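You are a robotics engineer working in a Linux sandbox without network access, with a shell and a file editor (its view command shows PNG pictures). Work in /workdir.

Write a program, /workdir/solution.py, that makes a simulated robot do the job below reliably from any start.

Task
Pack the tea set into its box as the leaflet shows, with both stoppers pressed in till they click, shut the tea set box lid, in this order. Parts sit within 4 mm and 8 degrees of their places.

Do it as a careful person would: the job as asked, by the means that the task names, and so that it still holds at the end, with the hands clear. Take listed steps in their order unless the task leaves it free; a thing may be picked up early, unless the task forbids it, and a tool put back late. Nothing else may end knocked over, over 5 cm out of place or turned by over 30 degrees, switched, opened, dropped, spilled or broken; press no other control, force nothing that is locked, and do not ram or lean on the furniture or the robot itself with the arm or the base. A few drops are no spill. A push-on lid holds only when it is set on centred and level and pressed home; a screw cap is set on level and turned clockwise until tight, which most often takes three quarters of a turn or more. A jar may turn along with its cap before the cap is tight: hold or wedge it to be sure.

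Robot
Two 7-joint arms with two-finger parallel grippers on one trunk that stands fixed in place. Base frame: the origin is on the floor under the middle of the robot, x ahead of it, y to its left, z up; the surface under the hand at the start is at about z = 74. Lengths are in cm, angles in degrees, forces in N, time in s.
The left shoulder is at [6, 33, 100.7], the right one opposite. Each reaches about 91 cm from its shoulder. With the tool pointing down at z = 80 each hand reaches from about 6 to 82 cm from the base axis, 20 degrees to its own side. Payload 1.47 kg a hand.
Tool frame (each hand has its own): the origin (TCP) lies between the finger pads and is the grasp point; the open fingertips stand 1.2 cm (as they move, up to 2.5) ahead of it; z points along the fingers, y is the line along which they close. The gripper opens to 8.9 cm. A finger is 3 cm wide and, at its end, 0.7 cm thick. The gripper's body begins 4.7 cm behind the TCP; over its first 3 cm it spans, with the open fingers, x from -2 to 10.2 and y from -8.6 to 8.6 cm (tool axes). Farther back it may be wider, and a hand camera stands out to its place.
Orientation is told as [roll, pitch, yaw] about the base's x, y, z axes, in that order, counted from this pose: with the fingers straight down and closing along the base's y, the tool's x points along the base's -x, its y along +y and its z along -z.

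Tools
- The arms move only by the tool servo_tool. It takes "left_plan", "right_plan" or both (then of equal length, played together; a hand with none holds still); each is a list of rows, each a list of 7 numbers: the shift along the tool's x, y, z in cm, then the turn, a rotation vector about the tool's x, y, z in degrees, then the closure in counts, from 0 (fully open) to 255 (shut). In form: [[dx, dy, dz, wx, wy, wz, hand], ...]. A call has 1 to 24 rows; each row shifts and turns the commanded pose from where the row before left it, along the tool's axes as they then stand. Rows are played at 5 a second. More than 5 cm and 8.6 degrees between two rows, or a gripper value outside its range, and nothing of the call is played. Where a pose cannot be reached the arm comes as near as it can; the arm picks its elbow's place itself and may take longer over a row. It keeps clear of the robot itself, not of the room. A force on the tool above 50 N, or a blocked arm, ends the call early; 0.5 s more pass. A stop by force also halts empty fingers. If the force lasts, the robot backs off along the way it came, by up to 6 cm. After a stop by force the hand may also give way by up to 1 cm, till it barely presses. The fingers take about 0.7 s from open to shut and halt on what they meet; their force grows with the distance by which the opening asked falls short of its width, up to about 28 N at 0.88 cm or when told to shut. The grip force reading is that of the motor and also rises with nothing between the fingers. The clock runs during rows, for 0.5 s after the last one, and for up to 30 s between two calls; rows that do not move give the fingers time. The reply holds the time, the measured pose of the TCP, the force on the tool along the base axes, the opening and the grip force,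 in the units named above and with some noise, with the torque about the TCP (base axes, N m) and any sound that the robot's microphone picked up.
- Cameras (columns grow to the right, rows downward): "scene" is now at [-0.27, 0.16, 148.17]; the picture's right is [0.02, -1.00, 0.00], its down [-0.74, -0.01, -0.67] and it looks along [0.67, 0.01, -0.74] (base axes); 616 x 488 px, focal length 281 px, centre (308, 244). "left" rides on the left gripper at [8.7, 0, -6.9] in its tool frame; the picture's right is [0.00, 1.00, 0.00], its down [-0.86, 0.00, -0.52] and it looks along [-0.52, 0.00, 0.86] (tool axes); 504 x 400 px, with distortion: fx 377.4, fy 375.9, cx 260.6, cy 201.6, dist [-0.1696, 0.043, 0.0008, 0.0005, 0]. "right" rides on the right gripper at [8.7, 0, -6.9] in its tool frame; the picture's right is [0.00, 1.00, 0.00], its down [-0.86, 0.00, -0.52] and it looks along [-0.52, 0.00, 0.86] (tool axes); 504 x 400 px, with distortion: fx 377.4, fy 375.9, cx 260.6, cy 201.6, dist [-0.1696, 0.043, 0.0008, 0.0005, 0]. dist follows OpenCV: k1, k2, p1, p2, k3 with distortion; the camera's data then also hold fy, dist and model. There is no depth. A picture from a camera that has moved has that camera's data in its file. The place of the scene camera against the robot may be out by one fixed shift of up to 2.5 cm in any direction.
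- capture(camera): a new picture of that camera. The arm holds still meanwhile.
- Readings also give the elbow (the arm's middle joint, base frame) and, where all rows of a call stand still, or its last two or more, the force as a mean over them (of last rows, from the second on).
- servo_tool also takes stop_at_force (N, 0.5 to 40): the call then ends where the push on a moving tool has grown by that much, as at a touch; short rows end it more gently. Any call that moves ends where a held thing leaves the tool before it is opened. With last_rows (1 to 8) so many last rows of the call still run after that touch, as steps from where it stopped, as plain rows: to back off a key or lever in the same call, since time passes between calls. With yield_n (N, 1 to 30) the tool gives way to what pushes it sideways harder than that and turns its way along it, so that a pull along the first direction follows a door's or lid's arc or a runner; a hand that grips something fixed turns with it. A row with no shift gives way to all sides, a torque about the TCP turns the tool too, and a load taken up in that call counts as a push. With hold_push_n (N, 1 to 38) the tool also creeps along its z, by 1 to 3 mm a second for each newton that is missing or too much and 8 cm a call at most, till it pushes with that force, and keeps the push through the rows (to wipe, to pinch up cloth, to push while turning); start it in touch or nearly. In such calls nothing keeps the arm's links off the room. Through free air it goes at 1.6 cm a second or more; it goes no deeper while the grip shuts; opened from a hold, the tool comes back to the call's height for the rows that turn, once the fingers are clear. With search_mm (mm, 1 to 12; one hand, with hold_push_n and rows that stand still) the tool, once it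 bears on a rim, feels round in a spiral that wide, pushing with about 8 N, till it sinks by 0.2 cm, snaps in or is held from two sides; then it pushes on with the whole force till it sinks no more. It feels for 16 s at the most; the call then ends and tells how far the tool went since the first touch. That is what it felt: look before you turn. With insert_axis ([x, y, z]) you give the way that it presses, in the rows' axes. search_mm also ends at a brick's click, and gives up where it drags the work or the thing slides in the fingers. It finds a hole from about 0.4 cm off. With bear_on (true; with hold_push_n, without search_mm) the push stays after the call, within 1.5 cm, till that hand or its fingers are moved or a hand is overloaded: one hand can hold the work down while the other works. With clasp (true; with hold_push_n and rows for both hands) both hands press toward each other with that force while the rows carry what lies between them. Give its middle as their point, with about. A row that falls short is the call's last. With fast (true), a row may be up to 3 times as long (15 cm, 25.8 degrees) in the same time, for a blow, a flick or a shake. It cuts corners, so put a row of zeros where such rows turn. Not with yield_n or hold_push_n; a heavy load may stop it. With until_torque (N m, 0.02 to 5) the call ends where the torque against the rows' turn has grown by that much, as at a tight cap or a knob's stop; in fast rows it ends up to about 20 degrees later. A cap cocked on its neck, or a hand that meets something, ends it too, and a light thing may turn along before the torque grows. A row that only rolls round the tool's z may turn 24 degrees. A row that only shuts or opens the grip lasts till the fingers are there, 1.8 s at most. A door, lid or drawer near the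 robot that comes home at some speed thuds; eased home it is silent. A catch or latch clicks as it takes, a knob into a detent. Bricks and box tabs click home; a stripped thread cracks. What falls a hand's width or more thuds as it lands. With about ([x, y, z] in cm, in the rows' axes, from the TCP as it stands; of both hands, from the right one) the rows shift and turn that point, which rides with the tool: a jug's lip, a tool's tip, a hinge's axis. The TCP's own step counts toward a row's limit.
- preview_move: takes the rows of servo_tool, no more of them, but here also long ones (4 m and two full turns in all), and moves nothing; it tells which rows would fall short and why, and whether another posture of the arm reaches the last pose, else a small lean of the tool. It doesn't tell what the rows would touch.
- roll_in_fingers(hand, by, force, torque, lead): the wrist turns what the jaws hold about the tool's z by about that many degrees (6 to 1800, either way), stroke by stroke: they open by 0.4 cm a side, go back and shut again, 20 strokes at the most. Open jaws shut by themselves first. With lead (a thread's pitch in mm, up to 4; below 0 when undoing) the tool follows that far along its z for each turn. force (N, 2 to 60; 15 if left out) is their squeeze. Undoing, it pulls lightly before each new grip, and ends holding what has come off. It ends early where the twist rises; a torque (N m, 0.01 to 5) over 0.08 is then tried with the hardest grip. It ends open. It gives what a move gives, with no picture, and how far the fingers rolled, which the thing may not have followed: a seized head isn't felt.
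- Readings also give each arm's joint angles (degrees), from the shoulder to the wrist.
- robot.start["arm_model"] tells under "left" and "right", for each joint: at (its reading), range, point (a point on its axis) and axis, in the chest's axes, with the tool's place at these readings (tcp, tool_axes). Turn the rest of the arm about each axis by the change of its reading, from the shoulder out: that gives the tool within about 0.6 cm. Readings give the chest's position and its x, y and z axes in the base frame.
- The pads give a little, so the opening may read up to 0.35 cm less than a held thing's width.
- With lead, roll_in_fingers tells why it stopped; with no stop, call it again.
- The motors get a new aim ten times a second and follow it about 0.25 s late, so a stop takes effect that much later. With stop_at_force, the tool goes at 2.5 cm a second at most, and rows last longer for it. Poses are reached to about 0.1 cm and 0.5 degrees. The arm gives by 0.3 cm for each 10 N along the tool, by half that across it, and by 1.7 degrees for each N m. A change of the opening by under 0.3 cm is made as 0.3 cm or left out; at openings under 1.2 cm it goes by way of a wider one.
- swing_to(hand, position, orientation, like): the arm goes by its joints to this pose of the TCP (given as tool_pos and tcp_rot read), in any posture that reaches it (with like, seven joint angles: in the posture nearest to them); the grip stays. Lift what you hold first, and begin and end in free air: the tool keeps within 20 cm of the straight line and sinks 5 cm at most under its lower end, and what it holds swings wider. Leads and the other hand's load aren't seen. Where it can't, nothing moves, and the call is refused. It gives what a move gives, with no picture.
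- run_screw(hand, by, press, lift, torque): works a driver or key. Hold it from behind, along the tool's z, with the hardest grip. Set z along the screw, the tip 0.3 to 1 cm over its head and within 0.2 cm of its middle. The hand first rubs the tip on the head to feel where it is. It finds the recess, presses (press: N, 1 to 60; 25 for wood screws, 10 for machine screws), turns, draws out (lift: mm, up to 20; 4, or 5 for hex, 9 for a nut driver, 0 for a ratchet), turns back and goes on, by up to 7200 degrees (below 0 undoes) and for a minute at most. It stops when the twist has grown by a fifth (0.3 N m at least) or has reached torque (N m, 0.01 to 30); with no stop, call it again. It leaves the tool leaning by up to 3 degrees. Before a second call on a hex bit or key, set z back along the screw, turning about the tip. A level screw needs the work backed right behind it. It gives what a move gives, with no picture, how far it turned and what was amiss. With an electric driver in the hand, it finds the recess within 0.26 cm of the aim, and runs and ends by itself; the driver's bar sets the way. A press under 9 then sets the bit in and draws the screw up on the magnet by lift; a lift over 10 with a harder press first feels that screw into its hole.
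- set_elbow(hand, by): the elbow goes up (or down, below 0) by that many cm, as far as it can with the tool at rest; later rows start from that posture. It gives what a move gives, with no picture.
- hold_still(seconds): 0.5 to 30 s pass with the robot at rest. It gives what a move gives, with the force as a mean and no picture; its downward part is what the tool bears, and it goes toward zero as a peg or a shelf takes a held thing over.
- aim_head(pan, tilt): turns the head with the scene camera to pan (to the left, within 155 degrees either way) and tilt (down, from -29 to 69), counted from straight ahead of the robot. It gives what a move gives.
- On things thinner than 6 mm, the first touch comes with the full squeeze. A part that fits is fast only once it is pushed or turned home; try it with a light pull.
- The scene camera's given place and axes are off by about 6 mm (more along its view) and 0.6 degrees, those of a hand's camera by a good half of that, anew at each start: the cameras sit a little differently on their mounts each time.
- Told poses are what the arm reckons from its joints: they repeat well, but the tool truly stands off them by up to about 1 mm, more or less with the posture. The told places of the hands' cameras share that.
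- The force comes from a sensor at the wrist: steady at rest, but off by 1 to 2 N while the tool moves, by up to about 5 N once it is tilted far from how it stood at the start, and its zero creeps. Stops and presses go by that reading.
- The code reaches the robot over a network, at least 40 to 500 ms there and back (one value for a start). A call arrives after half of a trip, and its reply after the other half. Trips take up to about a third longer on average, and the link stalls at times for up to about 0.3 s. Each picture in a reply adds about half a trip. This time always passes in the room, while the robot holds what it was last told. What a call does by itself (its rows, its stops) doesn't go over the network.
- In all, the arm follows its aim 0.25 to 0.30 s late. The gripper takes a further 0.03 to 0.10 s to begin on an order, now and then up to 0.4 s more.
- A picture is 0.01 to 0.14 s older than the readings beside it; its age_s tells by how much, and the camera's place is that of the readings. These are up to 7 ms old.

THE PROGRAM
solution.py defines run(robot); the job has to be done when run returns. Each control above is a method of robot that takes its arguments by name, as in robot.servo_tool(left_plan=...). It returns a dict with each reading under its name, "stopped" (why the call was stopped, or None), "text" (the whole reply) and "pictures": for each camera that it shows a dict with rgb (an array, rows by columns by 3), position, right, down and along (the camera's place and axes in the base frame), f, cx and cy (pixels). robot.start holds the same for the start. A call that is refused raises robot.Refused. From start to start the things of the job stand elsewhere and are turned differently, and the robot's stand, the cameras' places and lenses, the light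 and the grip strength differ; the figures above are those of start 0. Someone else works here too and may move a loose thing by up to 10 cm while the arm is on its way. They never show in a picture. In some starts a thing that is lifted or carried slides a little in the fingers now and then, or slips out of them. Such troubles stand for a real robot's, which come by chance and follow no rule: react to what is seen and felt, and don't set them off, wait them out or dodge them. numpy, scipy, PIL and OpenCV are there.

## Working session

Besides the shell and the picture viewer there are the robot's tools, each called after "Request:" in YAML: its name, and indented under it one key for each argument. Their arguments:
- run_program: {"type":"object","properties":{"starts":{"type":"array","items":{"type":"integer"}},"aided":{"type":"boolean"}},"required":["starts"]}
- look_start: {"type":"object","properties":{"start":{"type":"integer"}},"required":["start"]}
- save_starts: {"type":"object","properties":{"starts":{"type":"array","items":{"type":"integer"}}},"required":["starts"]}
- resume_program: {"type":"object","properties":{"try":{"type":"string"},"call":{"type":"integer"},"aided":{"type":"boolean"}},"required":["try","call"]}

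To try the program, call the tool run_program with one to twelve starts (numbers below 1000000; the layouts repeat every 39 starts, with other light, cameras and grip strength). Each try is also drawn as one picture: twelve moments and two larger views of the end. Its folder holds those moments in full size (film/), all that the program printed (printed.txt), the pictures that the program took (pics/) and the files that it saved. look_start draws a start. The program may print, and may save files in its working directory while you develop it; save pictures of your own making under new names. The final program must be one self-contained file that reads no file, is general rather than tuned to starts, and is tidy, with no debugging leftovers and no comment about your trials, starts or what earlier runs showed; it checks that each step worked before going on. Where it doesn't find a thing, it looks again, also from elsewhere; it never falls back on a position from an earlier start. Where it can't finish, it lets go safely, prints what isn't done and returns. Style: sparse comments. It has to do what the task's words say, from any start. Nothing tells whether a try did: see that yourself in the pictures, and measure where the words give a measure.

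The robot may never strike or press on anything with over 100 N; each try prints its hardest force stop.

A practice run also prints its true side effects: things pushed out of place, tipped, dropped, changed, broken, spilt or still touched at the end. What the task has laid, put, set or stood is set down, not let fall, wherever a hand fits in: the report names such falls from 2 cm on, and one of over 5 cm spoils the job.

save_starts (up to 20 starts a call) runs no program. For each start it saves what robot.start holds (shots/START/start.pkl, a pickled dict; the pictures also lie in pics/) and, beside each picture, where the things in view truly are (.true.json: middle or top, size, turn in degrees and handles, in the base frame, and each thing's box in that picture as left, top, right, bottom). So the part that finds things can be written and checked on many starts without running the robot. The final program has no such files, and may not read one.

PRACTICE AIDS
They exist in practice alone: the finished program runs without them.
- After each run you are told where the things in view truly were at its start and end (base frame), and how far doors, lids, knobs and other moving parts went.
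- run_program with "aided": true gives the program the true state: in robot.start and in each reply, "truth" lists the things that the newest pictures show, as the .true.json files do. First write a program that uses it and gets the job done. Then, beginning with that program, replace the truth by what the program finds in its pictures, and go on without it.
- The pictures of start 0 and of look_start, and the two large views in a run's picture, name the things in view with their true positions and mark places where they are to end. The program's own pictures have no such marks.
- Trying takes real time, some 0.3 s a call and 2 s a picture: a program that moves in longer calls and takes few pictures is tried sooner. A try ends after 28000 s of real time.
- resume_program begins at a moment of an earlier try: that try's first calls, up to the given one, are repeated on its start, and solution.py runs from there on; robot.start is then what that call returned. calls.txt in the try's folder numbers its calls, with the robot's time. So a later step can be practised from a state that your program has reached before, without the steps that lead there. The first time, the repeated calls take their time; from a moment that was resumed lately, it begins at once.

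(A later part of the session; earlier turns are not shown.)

```bash
cd /workdir; cat src/a_models.py src/b_arm.py
```

```text
"""Pack the tea set into its box as the leaflet shows, then shut the lid.

Units are cm, degrees and N. A tool state is (x, y, z, heading, tilt): the TCP, the compass
direction of the hand's camera side, and how far the fingers swing up toward that side.
"""
import copy
import itertools
from collections import Counter
from contextlib import contextmanager, suppress
from dataclasses import dataclass, field, replace

import cv2
import numpy as np
from scipy import ndimage
from scipy.optimize import minimize
from scipy.sparse.csgraph import dijkstra
from scipy.spatial.transform import Rotation

TABLE, TABLE_DEPTH = 74.0, 70.0
UP = np.array([0.0, 0.0, 1.0])
DOWN = np.diag([-1.0, 1.0, -1.0])
SIDES = {'left': 1, 'right': -1}
OPEN = 8.88


class Mishap(Exception):
    """A step did not work out."""


# ---------------------------------------------------------------- geometry

def sin(a):
    return np.sin(np.radians(a))


def cos(a):
    return np.cos(np.radians(a))


def wrap(a, period=360):
    return (a + period / 2) % period - period / 2


def bearing(v):
    return np.degrees(np.arctan2(v[..., 1], v[..., 0]))


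def norm(v):
    return np.linalg.norm(v, axis=-1)


def grid(*axes):
    return np.stack(np.meshgrid(*axes, indexing='ij'), -1).reshape(-1, len(axes)).astype(float)


def frame(position=(0, 0, 0), turn=(0, 0, 0)):
    """4x4 transform from a position and a rotation vector, or a turn about z."""
    T = np.eye(4)
    T[:3, 3] = position
    T[:3, :3] = cv2.Rodrigues(np.radians(UP * turn if np.isscalar(turn) else np.array(turn, float)))[0]
    return T


def apply(T, points):
    return np.asarray(points, float) @ np.swapaxes(T[..., :3, :3], -1, -2) + (
        T[:3, 3] if T.ndim == 2 else T[:, None, :3, 3])


def inverse(T):
    return np.linalg.inv(T)


def twist(T):
    return np.r_[T[:3, 3], Rotation.from_matrix(T[:3, :3]).as_rotvec(degrees=True)]


def yaw_of(T):
    return float(bearing(T[:2, 0]))


def lean_of(T):
    return float(np.degrees(np.arccos(np.clip(T[2, 2], -1, 1))))


def tool_frame(state):
    state = np.asarray(state, float)
    ch, sh, ct, st = cos(state[..., 3]), sin(state[..., 3]), cos(state[..., 4]), sin(state[..., 4])
    T = np.zeros(state.shape[:-1] + (4, 4))
    T[..., :3, 0] = np.stack([ch * ct, sh * ct, st], -1)
    T[..., :3, 1] = np.stack([sh, -ch, 0 * sh], -1)
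    T[..., :3, 2] = np.stack([ch * st, sh * st, -ct], -1)
    T[..., :3, 3] = state[..., :3]
    T[..., 3, 3] = 1
    return T


def shifted(state, by):
    out = np.array(state, float)
    out[..., :3] += by
    return out


def backed_off(state, distance):
    return shifted(state, -distance * tool_frame(state)[..., :3, 2])


def between(a, b, step, turn):
    """States after a up to b, no farther apart than step and turn."""
    d = np.subtract(b, a)
    n = int(np.ceil(max(norm(d[:3]) / step, norm(d[3:]) / turn, 1e-6)))
    return a + np.arange(1, n + 1)[:, None] / n * d


def circle(r, z, n=32, centre=(0, 0)):
    a = np.arange(n) * 360 / n
    return np.c_[centre[0] + r * cos(a), centre[1] + r * sin(a), np.full(n, z)]


def outline(corners, step=None, closed=True):
    """Edge samples (point, tangent) along a polygon whose inside lies to its left."""
    corners = np.array(corners, float)
    if step is None:
        tangent = np.roll(corners, -1, 0) - np.roll(corners, 1, 0) if closed else np.gradient(corners, axis=0)
        return np.stack([corners, tangent / norm(tangent)[:, None]], 1)
    ends = zip(corners, np.roll(corners, -1, 0) if closed else corners[1:])
    return np.array([(a + (b - a) * (i + 0.5) / n, (b - a) / norm(b - a)) for a, b in ends
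                     for n in [int(np.ceil(norm(b - a) / step))] for i in range(n)])


def rectangle(x0, x1, y0, y1, z):
    return np.array([(x0, y0, z), (x1, y0, z), (x1, y1, z), (x0, y1, z)], float)


def cuboid(T, x, y, z):
    """A convex solid as six planes (normal, offset)."""
    normals = np.r_[T[:3, :3].T, -T[:3, :3].T]
    return np.c_[normals, normals @ T[:3, 3] + [x[1], y[1], z[1], -x[0], -y[0], -z[0]]]


# ---------------------------------------------------------------- the things

# Ranges of hue, saturation and brightness (in logs of the channels' ratios), counted from the table's.
ANY = (-999, 999)
GLARE, MIRRORED_BOX = (ANY, (0, 0.13), (0.15, 9)), ((110, 190), (0.1, 0.7), (-1.3, -0.45))
COLOURS = {
    'celadon': [((0, 56), (0.1, 0.4), ANY)],
    'orange': [((124, 152), (0.42, 1.4), ANY)],
    'clay': [((143, 167), (0.14, 0.45), (-1.3, -0.1))],
    'bamboo': [((110, 128), (0.33, 0.78), ANY)],
    'white': [((70, 140), (0.035, 0.17), (-0.25, 9)), GLARE],
    'black': [(ANY, (0, 0.13), (-9, -0.25)), MIRRORED_BOX],
    'gloss': [(ANY, (0, 0.3), (-1.25, -0.3)), MIRRORED_BOX],
    'glare': [GLARE],
    'mesh': [(ANY, (0, 0.11), (-0.5, 9))],
    'leaf': [((50, 115), (0.15, 0.7), ANY), GLARE],
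    'shade': [(ANY, ANY, (-9, -0.2))],
    'hollow': [(ANY, (0, 0.15), (-9, -0.85))],
}
NO_EDGES = np.zeros((0, 2, 3))


@dataclass(eq=False)
class Kind:
    name: str
    colour: str
    profile: list               # (radius, height) from the foot up
    width: float                # between the pads
    tips: float                 # height of the fingertips over the foot
    contact: float              # height at which the pads bear
    heart: tuple                # (radius, height, colour) of a telling patch on top
    rings: list = ()            # (radius, height) of edges inside the silhouette
    marks: np.ndarray = None    # edges that show how it is turned
    period: int = 0             # turn after which it looks the same, 0 if round
    askew: tuple = range(0, 360, 15)    # allowed headings of the grip against its x axis
    lobes: list = ()            # (x, radius, foot, top) of what stands out from the body
    cloud: np.ndarray = None
    tubes: list = ()

    def __post_init__(self):
        self.r, self.z = np.array(self.profile, float).T
        self.radius, self.height = self.r.max(), self.z.max()
        self.round = self.cloud is None
        if self.round:
            # The upright walls of the black glaze mirror the table, so only what lies above them shows.
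            lowest = self.z[self.r == self.radius].max() if self.colour == 'black' else 0
            self.cloud = np.vstack([circle(r, z, 56) for r, z in self.profile if z >= lowest])
        self.patch = ('hollow', self.height) if self.heart[2] == 'hollow' else (self.colour, self.cloud[:, 2].mean())
        self.inner = np.concatenate([NO_EDGES] + [outline(circle(r, z)) for r, z in self.rings])
        self.marks = NO_EDGES if self.marks is None else self.marks
        self.columns = np.array([(0, self.radius, 0, self.height), *self.lobes])
        self.hull = np.vstack([circle(r, z, 8, (x, 0)) for x, r, *ends in self.columns for z in ends] + [(0, 0, 0)])
        self.extent = np.abs(self.hull[:, 0]).max()
        self.gape = min(self.width + 1.2, OPEN)


def pot_tubes():
    """Middle line and radius of the handle and of the spout."""
    a = np.linspace(60, 275, 24)
    handle = np.c_[-4.1 + 1.23 * cos(a), 0 * a, 2.88 + 1.32 * sin(a), 0 * a + 0.42]
    return [handle, np.linspace((3.45, 0, 3.75, 0.78), (3.95, 0, 4.45, 0.36), 5)]


def pitcher_marks():
    a = np.arange(-180, 180, 4)
    lip = 0.62 * np.clip(1.04 - np.hypot(a, 5) / 31.5, 0, 1) ** 1.5
    return np.concatenate([outline(np.c_[-(r + lip) * cos(a), -(r + lip) * sin(a), 0 * a + z])
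                           for r, z in ((2.59, 5.15), (2.25, 5.1))])


def pet_marks():
    corners = [(1.42, 0, 2.7), (0.8, 0.46, 2.75), (0.54, 0.54, 2.75), (0.46, 0.8, 2.75)]
    return outline(np.vstack([apply(frame(turn=a), corners) for a in range(0, 360, 90)]), 0.3)


def caddy(colour):
    return Kind(f'{colour} caddy', colour, [(2.0, 0), (2.67, 0.67), (2.77, 1.0), (2.77, 3.3), (2.73, 3.56),
                                            (2.0, 4.5), (2.0, 5.0)], 5.45, 2.7, 3.1,
                (1.3, 5.0, 'hollow' if colour == 'black' else 'shade'), [(1.66, 5.0)])


def stopper(colour):
    return Kind(f'{colour} stopper', colour, [(1.3, 0), (1.55, 0.8), (2.05, 0.82), (2.05, 1.97), (1.98, 2.05),
                                              (1.0, 2.2)], 4.05, 1.05, 1.7,
                (1.0, 2.2, 'gloss' if colour == 'black' else 'glare'))


SIDEWAYS = [a + b for a in (0, 180) for b in range(-45, 46, 15)]
POT = Kind('pot', 'celadon', [(1.9, 0), (2.95, 0.57), (3.53, 1.59), (3.65, 2.5), (3.45, 3.33), (3.06, 4.0),
                              (2.14, 4.76)], 7.2, 2.3, 2.55, (1.3, 4.54, 'shade'), [(1.7, 4.54)],
           outline(circle(0.21, 4.55, 10, (4.04, 0))), 360, SIDEWAYS, [(-4.75, 1.0, 1.2, 4.6), (3.4, 1.0, 2.0, 4.8)],
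           tubes=pot_tubes())
PITCHER = Kind('pitcher', 'celadon', [(2.04, 0), (2.86, 0.97), (2.91, 1.25), (2.91, 2.53), (2.5, 4.2), (2.61, 5.1),
                                      (2.5, 5.25)], 5.2, 4.2, 4.9, (1.5, 5.07, 'shade'), [(2.25, 5.07)],
               pitcher_marks(), 360, SIDEWAYS)
STRAINER = Kind('strainer', 'celadon', [(1.62, 0), (1.98, 0.95), (2.91, 1.14), (2.97, 2.3), (2.8, 2.43)],
                5.9, 1.2, 2.0, (0.9, 0.94, 'mesh'), [(1.67, 0.94)])
POT_LID = Kind('pot lid', 'celadon', [(1.45, 0), (1.6, 0.65), (2.01, 0.78), (2.02, 0.9), (1.7, 1.2), (0.4, 1.5),
                                      (0.56, 2.15), (0.38, 2.6), (0.1, 2.74)], 1.15, 1.6, 2.15, (1.4, 1.3, 'celadon'), (),
               outline(circle(0.16, 1.33, 8, (1.02, 0))), 360)
CUP = Kind('cup', 'celadon', [(1.3, 0), (2.05, 0.67), (2.26, 1.15), (2.38, 2.4), (2.55, 2.8), (2.45, 2.94)],
           5.05, 1.95, 2.7, (1.0, 1.5, 'celadon'))
PET = Kind('tea pet', 'orange', [(1.36, 0), (1.84, 0.35), (2.0, 0.6), (2.03, 1.3), (1.95, 1.95), (1.83, 2.19),
                                 (1.1, 2.44)], 4.0, 1.05, 1.45, (0.55, 2.75, 'leaf'), (), pet_marks(), 90)
REST = Kind('lid rest', 'clay', [(1.57, 0), (1.66, 0.3), (1.68, 0.6), (1.4, 1.6), (1.58, 2.48), (1.52, 2.58)],
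            3.1, 1.4, 2.3, (0.7, 2.6, 'clay'))
SCOOP = Kind('scoop', 'bamboo', [(1.5, 0), (1.5, 1.5)], 3.0, 0.65, 1.25, (0.8, 0.5, 'bamboo'),
             period=180, askew=(0, 180), lobes=[(x, 1.7, 0, 1.5) for x in (-4.4, -2.2, 2.2, 4.4)],
             cloud=np.array([(x, 1.5 * cos(a), 1.5 - 1.5 * sin(a)) for x in (-5.5, 5.5) for a in range(0, 181, 15)]))
WHITE_CADDY, BLACK_CADDY = caddy('white'), caddy('black')
STOPPERS = WHITE_STOPPER, BLACK_STOPPER = stopper('white'), stopper('black')
FAINT = {BLACK_CADDY: 1.35, BLACK_STOPPER: 1.12, POT: 1.15}    # makes up for edges that hardly show

# The box: origin on the table under its middle, y toward the hinge.
HALF_X, HALF_Y, RIM, FOAM = 18.2, 11.2, 3.7, 3.38
LID_DEPTH, TAB, TAB_WIDTH = 4.5, (0, 23.55, 0.3), 3.2
LID_OPEN, LID_POISED = 108, 68      # angles at which the lid stands by itself
LEAFLET = np.array([(-21, -9.65, 0), (21, -9.65, 0), (21, 5.7, 26.5), (-21, 5.7, 26.5)])     # its printed face


@dataclass(eq=False)
class Seat:
    kind: Kind
    at: tuple                   # of the part's foot, in the box or on its host
    radius: float = 0           # of the pocket
    host: Kind = None


SEATS = [Seat(WHITE_CADDY, (13.7, 6, 0.8), 2.865), Seat(BLACK_CADDY, (-13.7, 6, 0.8), 2.865),
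         Seat(PITCHER, (6.1, 6, 0.8), 3.03), Seat(POT, (-3, 6, 0.8), 3.785),
         Seat(WHITE_STOPPER, (0, 0, 4.2), host=WHITE_CADDY), Seat(BLACK_STOPPER, (0, 0, 4.2), host=BLACK_CADDY),
         Seat(STRAINER, (0, 0, 4.2), host=PITCHER), Seat(POT_LID, (0, 0, 4.15), host=POT),
         Seat(REST, (12, -0.9, 2.2), 1.82), Seat(SCOOP, (0.5, -1.3, 2.8)), Seat(PET, (-12, -0.9, 2.2), 2.16),
         *[Seat(CUP, (5.85 * (i - 2.5), -7.1, 1.9), 2.48) for i in range(6)]]
KINDS = list(dict.fromkeys(seat.kind for seat in SEATS))


def box_edges():
    pockets = np.concatenate([outline(circle(s.radius, FOAM, 40, s.at)) for s in SEATS if s.radius])
    slot = (np.abs(pockets[:, 0, 0] + 3) < 4) & (np.abs(pockets[:, 0, 1] - 6) < 1.5)
    return np.r_[pockets[~slot], outline(rectangle(-5.14, 6.14, -2.94, 0.34, FOAM), 0.4),
                 outline([(-6.9, 7.05, FOAM), (-9.1, 7.05, FOAM), (-9.1, 4.95, FOAM), (-6.9, 4.95, FOAM)], 0.4, False)]


BOX_EDGES = box_edges()
WALL_EDGES = outline(rectangle(0.4 - HALF_X, HALF_X - 0.4, 0.4 - HALF_Y, HALF_Y - 0.4, FOAM)[::-1], 1.0)


def lid_frame(box, angle):
    """Origin on the hinge, y away from it along the lid, z out through the lid's top."""
    return box @ frame((0, HALF_Y, RIM), (-angle, 0, 0)) @ frame(turn=180)


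@dataclass(eq=False)
class Part:
    kind: Kind
    pose: np.ndarray
    votes: dict = field(default_factory=dict)
    trust: float = 0            # how sure it is that it stands there
    weight: float = 0           # how well its place was seen
    turn_weight: float = 0      # how well its turn was seen
    seat: Seat = None

    @property
    def sure(self):
        return self.trust > 0.5 or self.seat is not None

    @property
    def at(self):
        return self.pose[:3, 3]


# ---------------------------------------------------------------- the arms

CAMERA = np.array([[0, -0.856, -0.517, 8.7], [1, 0, 0, 0], [0, -0.517, 0.856, -6.9], [0, 0, 0, 1]])


def tip_ahead(opening):
    return float(np.interp(opening, [0, 1.88, 3.68, 5.4, 7.2, OPEN], [2.45, 2.52, 2.45, 2.21, 1.8, 1.21]))


def finger_balls(opening):
    """Balls (x, y, z, radius) that fill both fingers, in the tool frame."""
    y, tip = opening / 2, tip_ahead(opening)
    elbow = np.array([np.interp(opening, [0, 3.7, OPEN], [4.0, 5.6, 7.4]), tip - 7.6])
    knuckle = np.array([y + 1.2, tip - 4.7])
    balls = [(x, y + 0.35, tip - h, 0.38) for x in (-1.25, 0, 1.25) for h in (0.35, 1.3, 2.4, 3.6)]
    balls += [(x, y + 0.85, tip - h, 0.42) for x in (-0.5, 0.5) for h in (1.25, 2.2, 3.2)]
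    balls += [(x, *knuckle, 1.0) for x in (-0.6, 0.6)]
    balls += [(0, *(knuckle + elbow) / 2, 1.5), (0, *elbow, 1.7)]
    return np.r_[balls, np.multiply(balls, [1, -1, 1, 1])]


BODY_BALLS = np.array([(0.2, y, -7.2, 3.1) for y in (-2.6, 0, 2.6)] +
                      [(0, y, z, 4.0) for y in (-1.4, 1.4) for z in (-10.5, -13.5)] +
                      [(0, 0, z, 4.9) for z in (-17, -21, -25)] +
                      [(-4.6, 0, -9.3, 2.4), (-4.6, 0, -11.2, 2.4), (9.2, 0, -8.5, 2.5), (6.3, 0, -10.5, 1.6)])


class Chain:
    """Kinematics of one arm, solved for the posture with the elbow up."""

    def __init__(self, start, side):
        model = start['arm_model'][side]
        chest = frame(start['chest position'])
        chest[:3, :3] = np.transpose(start['chest axes'])
        self.rest, self.range = np.radians(model['at']), np.radians(model['range'])
        self.points = apply(chest, model['point'])
        self.axes = np.array(model['axis']) @ chest[:3, :3].T
        self.axes /= norm(self.axes)[:, None]
        self.cross = np.array([np.cross(np.eye(3), a) for a in self.axes])
        self.tcp = apply(chest, model['tcp'])
        self.tool = Rotation.from_matrix(chest[:3, :3] @ np.transpose(model['tool_axes'])).as_matrix()
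        self.shoulder = self.points[0]

    def forward(self, q):
        turn = (q - self.rest)[..., None, None]
        steps = np.eye(3) + np.sin(turn) * self.cross + (1 - np.cos(turn)) * (self.cross @ self.cross)
        R, t = np.tile(np.eye(3), (len(q), 1, 1)), np.zeros((len(q), 3))
        points, axes = np.empty((2, len(q), 7, 3))
        for i in range(7):
            points[:, i], axes[:, i] = R @ self.points[i] + t, R @ self.axes[i]
            R = R @ steps[:, i]
            t = points[:, i] - R @ self.points[i]
        return R @ self.tcp + t, R @ self.tool, points, axes

    def azimuth(self, states):
        wrist = backed_off(states, 24.7)[..., :3] - self.shoulder
        return np.degrees(np.arctan2(wrist[..., 1], np.maximum(wrist[..., 0], 3)))

    def unwound(self, states):
        """The same states, with the heading that the last joint can reach without a full turn."""
        states, azimuth = np.array(states, float), self.azimuth(states)
        states[..., 3] = azimuth + wrap(states[..., 3] - azimuth)
        return states

    def guess(self, states, T):
        upper, fore, offset = 29.77, 35.12, 7.6
        azimuth = self.azimuth(states)
        wrist = T[:, :3, 3] - 24.7 * T[:, :3, 2] - self.shoulder
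        lean = np.arctan2(T[:, 0, 2] * cos(azimuth) + T[:, 1, 2] * sin(azimuth), -T[:, 2, 2])
        out, up = norm(wrist[:, :2]) - offset * np.cos(lean), wrist[:, 2] - offset * np.sin(lean)
        d = np.clip(np.hypot(out, up), 14, 64)
        q = np.zeros((len(T), 7))
        q[:, 0] = np.radians(azimuth) * self.axes[0, 2]
        q[:, 1] = np.arctan2(out, up) - np.arccos((upper**2 + d**2 - fore**2) / (2 * upper * d)) - 0.177
        q[:, 3] = np.pi + 0.4 - np.arccos((upper**2 + fore**2 - d**2) / (2 * upper * fore))
        q[:, 5] = np.pi - lean - q[:, 1] - q[:, 3]
        q[:, 6] = np.radians(azimuth - states[:, 3]) * np.sign(self.axes[6] @ self.tool[:, 2])
        return q

    def solve(self, states):
        """Joint angles for the states, and whether each is well within the arm's range."""
        T = tool_frame(states)
        q = self.guess(states, T)
        for _ in range(10):
            tcp, R, points, axes = self.forward(q)
            error = np.c_[(T[:, :3, 3] - tcp) / 30,
                          Rotation.from_matrix(T[:, :3, :3] @ R.transpose(0, 2, 1)).as_rotvec()]
            if np.abs(error).max() < 1e-3:
                break
            J = np.concatenate([np.cross(axes, tcp[:, None] - points) / 30, axes], 2)
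            J[:, 2] = 0
            step = np.linalg.solve(J @ J.transpose(0, 2, 1) + 5e-4 * np.eye(7), J @ error[..., None])[..., 0]
            q += step * np.minimum(1, 0.5 / (np.abs(step).max(1, keepdims=True) + 1e-9))
        inside = (q > self.range[:, 0] + 0.12) & (q < self.range[:, 1] - 0.12)
        return q, (norm(error) < 0.005) & inside.all(1) & (q[:, 3] > 0.62) & (q[:, 5] > 0.2)

    def balls(self, q):
        """Balls along the upper arm, forearm and wrist."""
        points = self.forward(q)[2]
        share = np.linspace(0, 1, 8)[:, None]
        centres = np.concatenate([points[:, None, 1] + share[3:] * (points[:, None, 3] - points[:, None, 1]),
                                  points[:, None, 3] + share[1:] * (points[:, None, 5] - points[:, None, 3])], 1)
        return centres, np.full(centres.shape[1], 6.5)

    def sweep(self, a, b):
        """Joint angles and tool poses on a swing from one (joints, pose) to another."""
        count = 2 + int(norm((b[0] - a[0]) * [70, 70, 50, 55, 30, 30, 14]) / 1.5)
        share = np.linspace(0, 1, count)[:, None]
        q = a[0] + share * (b[0] - a[0])
        tcp, R = self.forward(q)[:2]
        poses = np.tile(np.eye(4), (count, 1, 1))
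        poses[:, :3, :3] = R
        poses[:, :3, 3] = tcp + (1 - share) * (a[1][:3, 3] - tcp[0]) + share * (b[1][:3, 3] - tcp[-1])
        return q, poses


class Arm:
    def __init__(self, robot, side):
        self.robot, self.side, self.reading = robot, side, robot.start
        self.chain = Chain(robot.start, side)
        self.home = np.array([28, 48 * SIDES[side], 112, 10 * SIDES[side], 10.0])
        self.aimed, self.opening, self.load, self.trail = self.pose, OPEN, None, []
        self.sounds = ''
        self.eye, self.balance, self.wide_view = np.zeros(6), np.zeros(2), None

    def read(self, name):
        return np.array(self.reading[f'{self.side}_{name}'], float)

    @property
    def pose(self):
        T = frame(self.read('tool_pos'))
        T[:3, :3] = Rotation.from_euler('xyz', self.read('tcp_rot'), degrees=True).as_matrix() @ DOWN
        return T

    @property
    def state(self):
        T = self.pose
        return self.chain.unwound([*T[:3, 3], bearing(T[:2, 1]) + 90, np.degrees(np.arctan2(T[2, 0], -T[2, 2]))])

    @property
    def posture(self):
        return np.radians(self.read('joint angles')), self.pose

    def wrench(self, about):
        """The force on the tool, and its torque about a point in N cm."""
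        force = self.read('wrist_force')
        return np.array([force, 100 * self.read('moment') + np.cross(self.pose[:3, 3] - about, force)])

    def posture_at(self, state):
        return self.chain.solve(state[None])[0][0], tool_frame(state)

    def balls(self, posture):
        """The room that the arm takes up."""
        links, radii = self.chain.balls(posture[0][None])
        hand = np.r_[BODY_BALLS, [(0, y, -2, 4) for y in (-2.5, 2.5)]]
        return np.r_[np.c_[links[0], radii + 1.5], np.c_[apply(posture[1], hand[:, :3]), hand[:, 3] + 1.5]]

    def swing(self, posture):
        """Move by the joints, or in rows along the same path. Gives the reason if the move was stopped."""
        joints, T = posture
        self.trail.append(self.state)
        try:
            self.reading = self.robot.swing_to(
                hand=self.side, position=T[:3, 3].tolist(), like=np.degrees(joints).tolist(),
                orientation=Rotation.from_matrix(T[:3, :3] @ DOWN).as_euler('xyz', degrees=True).tolist())
        except self.robot.Refused:
            return self.follow(np.r_[self.chain.sweep(self.posture, posture)[1][1:], [T]])
        self.aimed = self.pose if self.reading['stopped'] else T
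        return self.reading['stopped']

    def play(self, rows, **options):
        closure = float(np.clip(255 * (1 - self.opening / OPEN), 0, 255))
        plan = [[*map(float, row), closure] for row in rows]
        self.reading = self.robot.servo_tool(**{f'{self.side}_plan': plan}, **options)
        self.sounds += ''.join(line for line in self.reading['text'].splitlines() if line.startswith('heard'))
        if self.reading['stopped']:
            self.aimed = self.pose
        return self.reading['stopped']

    def follow(self, poses, **options):
        """Move through the poses. Gives the reason if the move was stopped."""
        for first in range(0, len(poses), 23):
            rows = []
            for goal in poses[first:first + 23]:
                row = twist(inverse(self.aimed) @ goal)
                rows.append(row / max(1, norm(row[:3]) / 4.9, norm(row[3:]) / 8.5))
                self.aimed = self.aimed @ frame(rows[-1][:3], rows[-1][3:])
            if stopped := self.play(rows + [np.zeros(6)], **options):
                return stopped
            if norm(twist(inverse(self.aimed) @ self.pose) * [1, 1, 1, 0.2, 0.2, 0.2]) > 0.6:
                self.aimed = self.pose
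        return None

    def line(self, goal, step=1.0, **options):
        return self.follow(tool_frame(between(self.state, self.chain.unwound(goal), step, 4)), **options)

    def align(self, goal):
        """Come to rest exactly at the goal."""
        for _ in range(2):
            if stopped := self.line(goal):
                return stopped
            if norm(twist(inverse(self.aimed) @ self.pose) * [1, 1, 1, 0.1, 0.1, 0.1]) < 0.13:
                break
            self.play(np.zeros((1, 6)))
            self.aimed = self.pose
        return None

    def grip(self, opening):
        if abs(opening - self.opening) > 0.01:
            self.opening = opening
            self.play(np.zeros((1, 6)))

    def holds_load(self):
        return self.load is not None and self.read('opening') > max(self.load.kind.width - 0.75, 0.5)

    def look(self):
        view = View(self.robot.capture(camera=self.side)['pictures'][self.side], self.balance)
        view.mount(self.eye)
        balls = finger_balls(float(self.read('opening')))
        view.cover_balls(apply(self.pose, balls[:, :3]), balls[:, 3] + 0.15)
        return view
```

```bash
cd /workdir; awk '/^16[0-9] /,/^202 /' runs/027_start42/trace.txt | cut -c1-260 | sed 's/attempt>fill>//' | head -90
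```

```text
160 292 r pack>put>feel_down>line 13 [74.96 -2.45 81.93] [   0.1   35.4 -136.4] F [ 0.   0.5 -0.4] o 5.08 27.3 J [ 22  49   2  83  35  18 -51] M [-0.07 -0.01 -0.03] 
  ## feel_down (None, np.float64(-0.01))
161 293 r pack>put>press_home>line 2 [74.95 -2.44 81.86] [   0.1   35.4 -136.4] F [0.  0.3 0.3] o 5.08 27.3 J [ 22  49   2  83  35  18 -51] M [-0.06  0.03 -0.02] stopped in row 2 (right hand): the force on the tool changed by as much as was asked; the 
162 294 r pack>put>release>grip 1 [74.95 -2.44 81.86] [   0.1   35.4 -136.4] F [-0.1  0.3  0.4] o 6.36 0.2 J [ 22  49   2  83  35  18 -51] M [-0.05  0.   -0.02] 
163 295 r pack>put>release>line 5 [74.97 -2.47 85.9 ] [   0.1   35.4 -136.4] F [-0.1  0.4  0. ] o 6.36 0.1 J [ 23  45   0  83  33  22 -48] M [-0.04 -0.02 -0.04] 
164 PIC 47 right fill>pack>look>look
    refit_box box agree 0.99 d [ 0.01 -0.01 -0.05] rot [ 0.    0.   -0.03]
    sits_well pitcher agree 0.73 d [0.05 0.01 0.11] rot [1.04 0.23 0.12]
  ## sits_well ('pitcher', True, array([0.05, 0.01, 0.11, 1.04, 0.23, 0.12]), ('true', [0.15, -0.19, -0.01], 'yaw', -1, 'tilt', 0, 'box', [0.3, 0.29]))
165 298 r travel>park>go>swing 0 [ 27.95 -48.   112.06] [  0.   10.1 170. ] F [ 0.6 -0.2  0.3] o 6.36 0.1 J [-37 -48  -1 132   4  86 -28] M [0.04 0.1  0.01] 
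166 302 l reach_for>travel>go>swing 0 [85.86 34.36 82.31] [  0.   35.9 137. ] F [ 0.1 -0.4  0.9] o 6.72 0.0 J [ -6  66   0  48  38  47 -71] M [0.1  0.05 0.02] 
167 304 l reach_for>travel>go>grip 1 [85.87 34.38 82.14] [  0.   35.9 137. ] F [ 0.1 -0.5  0.8] o 8.4 0.1 J [ -6  66   0  48  38  47 -71] M [0.11 0.03 0.01] 
168 PIC 48 left pack>reach_for>look>look
    judge [('pot', 0.88, 1.0, [0.07, 0.03])]
  ## reach_for ('pot', array([86.  , 34.31, 74.  ]), -88, 'left', array([ 85.94,  34.36,  78.18, -43.  ,  36.  ]), array([ 75.83,   6.88,  78.97, -48.63,  36.  ]), np.float64(0.6), ('true', [-0.14, 0.03, 0.02], 'yaw', 0, 'tilt', 0, 'box', [0.3, 0.29]))
169 306 l pack>take>align>line 2 [85.96 34.36 81.2 ] [  0.   35.9 137. ] F [ 0.1 -0.1  0.8] o 8.4 0.1 J [ -7  68   0  47  38  47 -72] M [0.06 0.05 0.  ] 
170 308 l fill>pack>take>line 8 [85.96 34.38 78.22] [  0.   35.9 137. ] F [-0.1 -0.4  0.5] o 8.4 0.0 J [ -7  71   1  46  38  45 -73] M [0.08 0.01 0.01] 
171 310 l fill>pack>take>grip 1 [85.95 34.39 78.23] [  0.   35.9 137. ] F [-0.3 -0.5  2.5] o 6.99 27.3 J [ -7  71   1  46  38  45 -73] M [0.07 0.03 0.02] 
172 312 l fill>pack>take>line 5 [85.93 34.34 82.2 ] [  0.   35.9 137. ] F [ 0.3 -0.5 -0.6] o 6.99 27.1 J [ -7  66   0  48  37  47 -71] M [0.09 0.05 0.  ] 
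173 315 l pack>carry>go>swing 0 [71.12 26.38 86.22] [  0.   35.8 137.8] F [ 0.1 -0.2 -0.7] o 6.99 27.4 J [  4  29  -1 104  54  28 -84] M [0.05 0.03 0.  ] 
174 316 l pack>carry>go>swing 0 [70.04  8.22 85.9 ] [  0.1  36.  114.6] F [-0.8 -0.9 -0.3] o 6.99 26.7 J [ 16  36   0  93  49  36 -87] M [ 0.13 -0.08  0.1 ] 
175 318 l pack>carry>go>swing 0 [75.86  6.84 82.98] [  0.1  36.1 131.3] F [-0.1 -0.4  0.1] o 6.99 27.5 J [ 18  47   1  82  44  25 -66] M [0.11 0.05 0.01] 
176 PIC 49 left put>sight_load>look>look
    sight_load pot agree 0.75 d [ 0.03 -0.11 -0.03] rot [ 0.07  1.01 -0.8 ]
    sight_load pot agree 0.73 d [ 0.03 -0.12 -0.05] rot [-0.05  1.07 -1.02]
    refit_box box agree 0.97 d [-0.11  0.17 -0.03] rot [ 0.    0.   -0.14]
177 319 l pack>put>align>line 3 [76.02  7.09 81.98] [ -0.2  36.9 131.8] F [-0.1 -0.3 -0.3] o 6.99 27.7 J [ 17  48   2  83  45  23 -68] M [0.07 0.01 0.  ] 
178 322 l pack>put>feel_down>line 11 [76.04  7.1  79.87] [ -0.1  36.9 131.9] F [ 0.8 -0.6  0.4] o 6.99 27.4 J [ 16  50   4  82  46  21 -70] M [0.04 0.05 0.02] stopped in row 11 (left hand): the force on the tool changed by as much as was asked; the 
179 323 l pack>put>feel_down>line 2 [76.04  7.1  79.87] [ -0.1  36.9 131.8] F [-1.  -0.1  3.2] o 6.99 27.0 J [ 16  50   4  82  46  21 -70] M [0.04 0.09 0.02] 
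  ## feel_down (array([0.18, 0.98, 0.  ]), np.float64(0.2))
180 325 l fill>pack>put>line 5 [76.01  7.15 83.49] [ -0.2  36.9 131.8] F [-0.2 -0.5 -0.7] o 6.99 27.4 J [ 17  46   2  83  44  24 -66] M [ 0.07 -0.03  0.03] 
181 PIC 50 left put>sight_load>look>look
    sight_load pot agree 0.77 d [-0.01 -0.01 -0.02] rot [-0.04  0.37 -0.  ]
    sight_load pot agree 0.76 d [-0.01 -0.02 -0.04] rot [-0.25  0.33 -0.37]
    refit_box box agree 0.97 d [ 0.02 -0.03 -0.  ] rot [ 0.    0.   -0.05]
182 326 l pack>put>align>line 3 [76.03  7.27 81.93] [ -0.2  37.5 131.7] F [ 0.  -0.4 -0.4] o 6.99 27.3 J [ 16  48   4  83  45  22 -69] M [0.08 0.02 0.01] 
183 330 l pack>put>feel_down>line 11 [76.06  7.27 79.86] [ -0.1  37.5 131.8] F [ 0.4 -0.6  1.2] o 6.99 27.3 J [ 15  50   5  83  46  20 -71] M [0.07 0.03 0.03] stopped in row 11 (left hand): the force on the tool changed by as much as was asked; the 
184 331 l pack>put>feel_down>line 2 [76.06  7.27 79.86] [ -0.1  37.6 131.8] F [-1.  -0.3  3.7] o 6.99 27.7 J [ 15  50   5  83  46  20 -71] M [0.1  0.1  0.02] 
  ## feel_down (array([-0.19, -0.98,  0.  ]), np.float64(0.19))
185 332 l fill>pack>put>line 5 [75.97  7.22 83.4 ] [ -0.2  37.5 131.7] F [ 0.2 -0.4 -0.7] o 6.99 26.9 J [ 16  46   3  84  44  23 -68] M [ 0.07  0.03 -0.02] 
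186 PIC 51 left put>sight_load>look>look
    sight_load pot agree 0.74 d [0.01 0.02 0.04] rot [-0.11 -0.24 -0.15]
    sight_load pot agree 0.74 d [0.01 0.01 0.05] rot [-0.61 -0.33 -0.53]
    refit_box box agree 0.98 d [-0.    0.02  0.02] rot [0.   0.   0.03]
187 334 l pack>put>align>line 3 [76.03  7.13 81.94] [ -0.1  37.4 132.3] F [ 0.1 -0.3 -0.2] o 6.99 27.5 J [ 16  48   4  83  44  21 -68] M [0.08 0.04 0.  ] 
188 337 l pack>put>feel_down>line 11 [76.06  7.11 79.85] [ -0.1  37.4 132.3] F [ 0.3 -0.5  1.4] o 6.99 28.3 J [ 15  50   6  83  45  20 -70] M [0.07 0.03 0.  ] stopped in row 11 (left hand): the force on the tool changed by as much as was asked; the 
189 338 l pack>put>feel_down>line 2 [76.06  7.11 79.85] [ -0.1  37.4 132.3] F [-1.2  0.1  3.6] o 6.99 27.7 J [ 15  50   6  83  45  19 -70] M [0.07 0.08 0.  ] 
  ## feel_down (array([-0.86,  0.51,  0.  ]), np.float64(0.18))
190 340 l fill>pack>put>line 5 [76.    7.06 83.48] [  0.2  37.1 132.4] F [ 0.  -0.3 -0.2] o 6.99 27.7 J [ 16  46   3  84  43  23 -66] M [0.09 0.02 0.01] 
191 PIC 52 left put>sight_load>look>look
    sight_load pot agree 0.74 d [-0.05 -0.   -0.02] rot [0.02 0.13 0.1 ]
    sight_load pot agree 0.77 d [-0.06 -0.01 -0.05] rot [-0.35  0.11  0.  ]
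    refit_box box agree 0.98 d [-0.04 -0.02 -0.01] rot [ 0.    0.   -0.01]
192 341 l pack>put>align>line 3 [75.9   7.21 82.02] [  0.2  37.1 132.5] F [ 0.2  0.  -0.2] o 6.99 27.6 J [ 15  48   4  84  43  22 -67] M [ 0.05  0.05 -0.02] 
193 344 l pack>put>feel_down>line 11 [75.97  7.24 79.85] [  0.   37.2 131.9] F [ 0.1 -1.   1. ] o 6.99 27.1 J [ 14  50   6  83  44  20 -70] M [ 0.14 -0.04  0.02] stopped in row 11 (left hand): the force on the tool changed by as much as was asked; the 
194 346 l pack>put>feel_down>line 2 [75.98  7.24 79.85] [ -0.1  37.2 131.9] F [-1.3 -0.3  3.4] o 6.99 27.5 J [ 14  50   6  83  44  20 -70] M [0.13 0.01 0.03] 
  ## feel_down (array([-0.82, -0.57,  0.  ]), np.float64(0.18))
195 347 l fill>pack>put>line 5 [75.9   7.15 83.49] [  0.1  37.2 132. ] F [-0.2 -0.4 -0.4] o 6.99 27.5 J [ 15  46   4  84  42  23 -66] M [ 0.08 -0.01  0.04] 
196 PIC 53 left put>sight_load>look>look
    sight_load pot agree 0.78 d [ 0.02 -0.03  0.  ] rot [ 0.02  0.19 -0.19]
    sight_load pot agree 0.76 d [ 0.02 -0.04 -0.01] rot [-0.25  0.04 -0.22]
    refit_box box agree 0.97 d [0.03 0.01 0.  ] rot [0.   0.   0.01]
197 349 l pack>put>align>line 3 [75.75  7.08 81.97] [  0.1  37.1 132.5] F [ 0.4 -0.3 -0.3] o 6.99 27.5 J [ 15  47   5  84  43  21 -67] M [ 0.07  0.06 -0.02] 
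198 352 l pack>put>feel_down>line 11 [75.83  7.09 79.85] [ -0.1  37.2 132.4] F [ 0.6 -0.2  1.1] o 6.99 28.0 J [ 14  50   6  83  43  19 -68] M [ 0.1  -0.01  0.  ] stopped in row 11 (left hand): the force on the tool changed by as much as was asked; the 
199 353 l pack>put>feel_down>line 2 [75.83  7.09 79.85] [ -0.1  37.2 132.4] F [-1.1  0.4  3.4] o 6.99 27.6 J [ 14  50   7  83  43  19 -68] M [0.09 0.04 0.  ] 
  ## feel_down (array([-0.97,  0.25,  0.  ]), np.float64(0.18))
200 355 l fill>pack>put>line 5 [75.8   7.07 83.45] [  0.1  37.1 132.4] F [ 0.  -0.4 -0.1] o 6.99 27.7 J [ 15  46   5  84  41  22 -65] M [0.09 0.03 0.01] 
201 356 l pack>put>give_way>line 2 [75.81  7.06 83.46] [  0.1  37.1 132.4] F [-0.1 -0.5 -0.2] o 6.99 27.8 J [ 15  46   5  84  41  22 -65] M [0.1  0.01 0.03] 
!! Setback: the pot does not go into its place
202 358 l attempt>recover>go>swing 0 [73.75  9.22 87.47] [  0.1  37.2 132.5] F [ 0.8 -0.1  0. ] o 6.99 27.5 J [ 16  37   2  92  44  24 -67] M [ 0.06  0.13 -0.05] 
```

```bash
cd /workdir; for s in 44 51 64 72; do echo == $s; awk '/## reach_for/{p=($0~/.pot.,/)} p' runs/027_start$s/trace.txt | grep -E "reach_for \(|feel_down|sits_well \(" | cut -c1-230 | sed 's/attempt>fill>//; s/pack>put>//; s/J \[[^]]*\]//; s/stopped in.*/STOP/; s/np.float64//g; s/array//g' | head -14; done
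```

```text
== 44
  ## reach_for ('pot', ([79.36, 40.88, 74.  ]), -128, 'left', ([79.89, 40.94, 78.37,  7.  , 12.  ]), ([70.09, 12.55, 79.21, 43.59, 12.  ]), (0.0), ('true', [0.07, 0.02, 0.02], 'yaw', 2, 'tilt', 0, 'box', [
112 245 l feel_down>line 13 [70.08 12.5  79.49] [   0.    12.2 -138.2] F [-0.2  1.   2.4] o 6.99 27.9  M [-0.05  0.06  0.  ] 
  ## feel_down (([-0.87, -0.5 ,  0.  ]), (0.07))
116 252 l feel_down>line 13 [69.94 12.31 79.51] [   0.1   12.5 -138.7] F [0.1 0.4 2. ] o 6.99 27.6  M [-0.01  0.08  0.  ] 
  ## feel_down (([ 0.5 , -0.86,  0.  ]), (0.1))
120 259 l feel_down>line 13 [69.93 12.25 79.49] [   0.1   12.6 -138.7] F [0.2 0.5 1.8] o 6.99 27.7  M [-0.01  0.11  0.01] 
  ## feel_down (([ 0.69, -0.72,  0.  ]), (0.11))
124 266 l feel_down>line 13 [70.02 12.08 79.49] [   0.1   12.6 -138.7] F [0.1 0.4 3. ] o 6.99 27.7  M [ 0.    0.09 -0.01] 
  ## feel_down (([ 0.32, -0.95,  0.  ]), (0.11))
128 273 l feel_down>line 13 [70.02 12.01 80.13] [   0.4   12.9 -138.6] F [-0.3  0.9 -0.3] o 6.99 27.5  M [-0.06  0.03 -0.01] STOP
129 274 l feel_down>line 2 [70.04 11.99 80.15] [  -0.2   12.9 -138.7] F [-3.   2.5  3.5] o 6.99 27.6  M [-0.09 -0.01 -0.02] 
  ## feel_down (([-0.9 ,  0.45,  0.  ]), (0.8))
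  ## reach_for ('pot', ([79.41, 41.  , 74.  ]), -127, 'left', ([79.73, 41.42, 78.37, 53.  , 12.  ]), ([69.68, 12.79, 79.23, 87.55, 12.  ]), (0.0), ('true', [0.12, 0.01, 0.02], 'yaw', 0, 'tilt', 0, 'box', [
153 320 l feel_down>line 13 [69.63 12.82 79.4 ] [  0.   11.3 -91.9] F [ 0.3  0.3 -0.5] o 7.22 26.3  M [-0.05  0.03  0.01] 
== 51
  ## reach_for ('pot', ([67.49, 29.01, 74.  ]), 92, 'left', ([67.49, 29.01, 78.1 , 47.  ,  0.  ]), ([  61.71,   -2.21,   78.86, -138.04,    0.  ]), (0.0), ('true', [0.04, 0.21, 0.02], 'yaw', 0, 'tilt', 0, 
260 534 l feel_down>line 13 [61.83 -2.31 79.88] [-0.1 -0.1 42.4] F [-0.9 -0.2 -0.2] o 6.96 27.1  M [0.04 0.   0.  ] STOP
261 536 l feel_down>line 2 [61.82 -2.32 79.86] [-0.2 -0.2 42.5] F [-2.6  0.7  2.4] o 6.96 27.7  M [ 0.08 -0.08  0.03] 
  ## feel_down (([-0.97,  0.23,  0.  ]), (0.77))
265 542 l feel_down>line 13 [61.38 -2.57 79.34] [ 0.  -2.1 41.2] F [-0.1 -0.2  1.3] o 6.96 27.5  M [ 0.02 -0.04  0.  ] STOP
266 544 l feel_down>line 2 [61.38 -2.57 79.34] [ 0.  -2.  41.2] F [-1.5  0.7  3.6] o 6.96 27.4  M [0.04 0.03 0.  ] 
  ## feel_down (([-0.44,  0.9 ,  0.  ]), (0.29))
270 550 l feel_down>line 13 [61.2  -2.43 79.35] [ 0.  -2.8 40.7] F [ 0.7 -0.6  0.6] o 6.96 27.2  M [ 0.06  0.02 -0.01] STOP
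271 551 l feel_down>line 2 [61.21 -2.43 79.35] [ 0.  -2.7 40.7] F [-1.   0.5  3.6] o 6.96 27.7  M [ 0.07  0.1  -0.01] 
  ## feel_down (([0.64, 0.76, 0.  ]), (0.31))
275 558 l feel_down>line 13 [61.21 -2.35 79.34] [ 0.  -2.1 40.6] F [ 0.1 -0.4  0.5] o 6.96 27.5  M [0.06 0.01 0.  ] STOP
276 559 l feel_down>line 2 [61.21 -2.35 79.34] [ 0.  -2.  40.6] F [-1.4  0.6  3.4] o 6.96 27.4  M [0.06 0.07 0.01] 
  ## feel_down (([0.68, 0.73, 0.  ]), (0.28))
280 566 l feel_down>line 13 [61.4  -2.19 79.37] [ 0.  -2.5 40.9] F [ 0.2 -0.4  0.4] o 6.96 27.4  M [ 0.06  0.05 -0.01] STOP
== 64
  ## reach_for ('pot', ([85.19, 34.15, 74.  ]), -166, 'left', ([ 85.36,  34.05,  78.32, -31.  ,  24.  ]), ([66.12,  7.2 , 79.11, 45.15, 24.  ]), (0.3), ('true', [-0.07, 0.05, 0.02], 'yaw', 0, 'tilt', 0, 'b
  ## reach_for ('pot', ([84.89, 33.71, 74.  ]), -152, 'left', ([ 85.08,  33.65,  78.32, -17.  ,  24.  ]), ([66.12,  7.2 , 79.11, 45.15, 24.  ]), (0.3), ('true', [-0.01, 0.08, 0.02], 'yaw', 0, 'tilt', 0, 'b
138 233 l feel_down>line 12 [65.89  6.96 79.73] [   0.2   23.5 -134.5] F [0.2 0.4 0.8] o 6.96 27.4  M [-0.05  0.05 -0.02] STOP
139 234 l feel_down>line 2 [65.89  6.96 79.71] [   0.    23.5 -134.5] F [-1.2  1.1  3.6] o 6.96 27.7  M [-0.03  0.08 -0.02] 
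  ## feel_down (([-0.67,  0.74,  0.  ]), (0.2))
143 240 l feel_down>line 11 [65.87  7.21 79.68] [  -0.1   22.7 -134.1] F [0.2 0.5 0.5] o 6.96 27.5  M [-0.07  0.04 -0.02] STOP
144 241 l feel_down>line 2 [65.87  7.21 79.67] [  -0.1   22.7 -134.1] F [-1.3  1.3  3.6] o 6.96 27.6  M [-0.06  0.1  -0.02] 
  ## feel_down (([-0.92,  0.4 ,  0.  ]), (0.16))
148 247 l feel_down>line 12 [65.78  7.25 80.17] [   0.    22.8 -134.5] F [ 2.1  0.4 -0.5] o 6.96 28.3  M [-0.06 -0.09 -0.04] STOP
149 248 l feel_down>line 2 [65.78  7.25 80.16] [   0.    22.7 -134.5] F [2.4 0.6 2.7] o 6.96 27.7  M [-0.04  0.02 -0.04] 
  ## feel_down (([ 0.97, -0.26,  0.  ]), (0.65))
155 256 l feel_down>line 12 [65.88  7.23 79.69] [   0.    22.7 -135. ] F [0.6 0.2 0.5] o 6.96 27.6  M [-0.06  0.07 -0.02] 
  ## feel_down (None, (0.18))
  ## sits_well ('pot', True, ([-0.02, -0.11,  0.13, -0.27, -0.64,  1.64]), ('true', [-0.09, -0.23, 0.07], 'yaw', 0, 'tilt', 0, 'box', [0.18, -0.1]))
== 72
  ## reach_for ('pot', ([79.3 , 26.87, 74.  ]), -106, 'left', ([ 79.56,  26.41,  78.37, -61.  ,  12.  ]), ([ 69.77,  -0.09,  79.17, -50.07,  12.  ]), (0.0), ('true', [0.06, 0.12, 0.02], 'yaw', 0, 'tilt', 0
136 259 l feel_down>line 13 [69.73  0.01 79.54] [ -0.1  12.1 129.6] F [ 0.5 -0.2  0.9] o 6.95 27.6  M [-0.03  0.04  0.01] 
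  ## feel_down (([0.83, 0.56, 0.  ]), (0.12))
140 266 l feel_down>line 13 [69.85  0.05 79.52] [  0.   11.8 129.5] F [ 0.7 -0.5  0.7] o 6.95 27.9  M [ 0.04 -0.04 -0.02] 
  ## feel_down (None, (0.06))
  ## sits_well ('pot', True, ([-0.05,  0.04,  0.03, -0.42,  0.28, -1.03]), ('true', [-0.04, -0.03, 0.05], 'yaw', 0, 'tilt', 0, 'box', [0.14, -0.16]))
```

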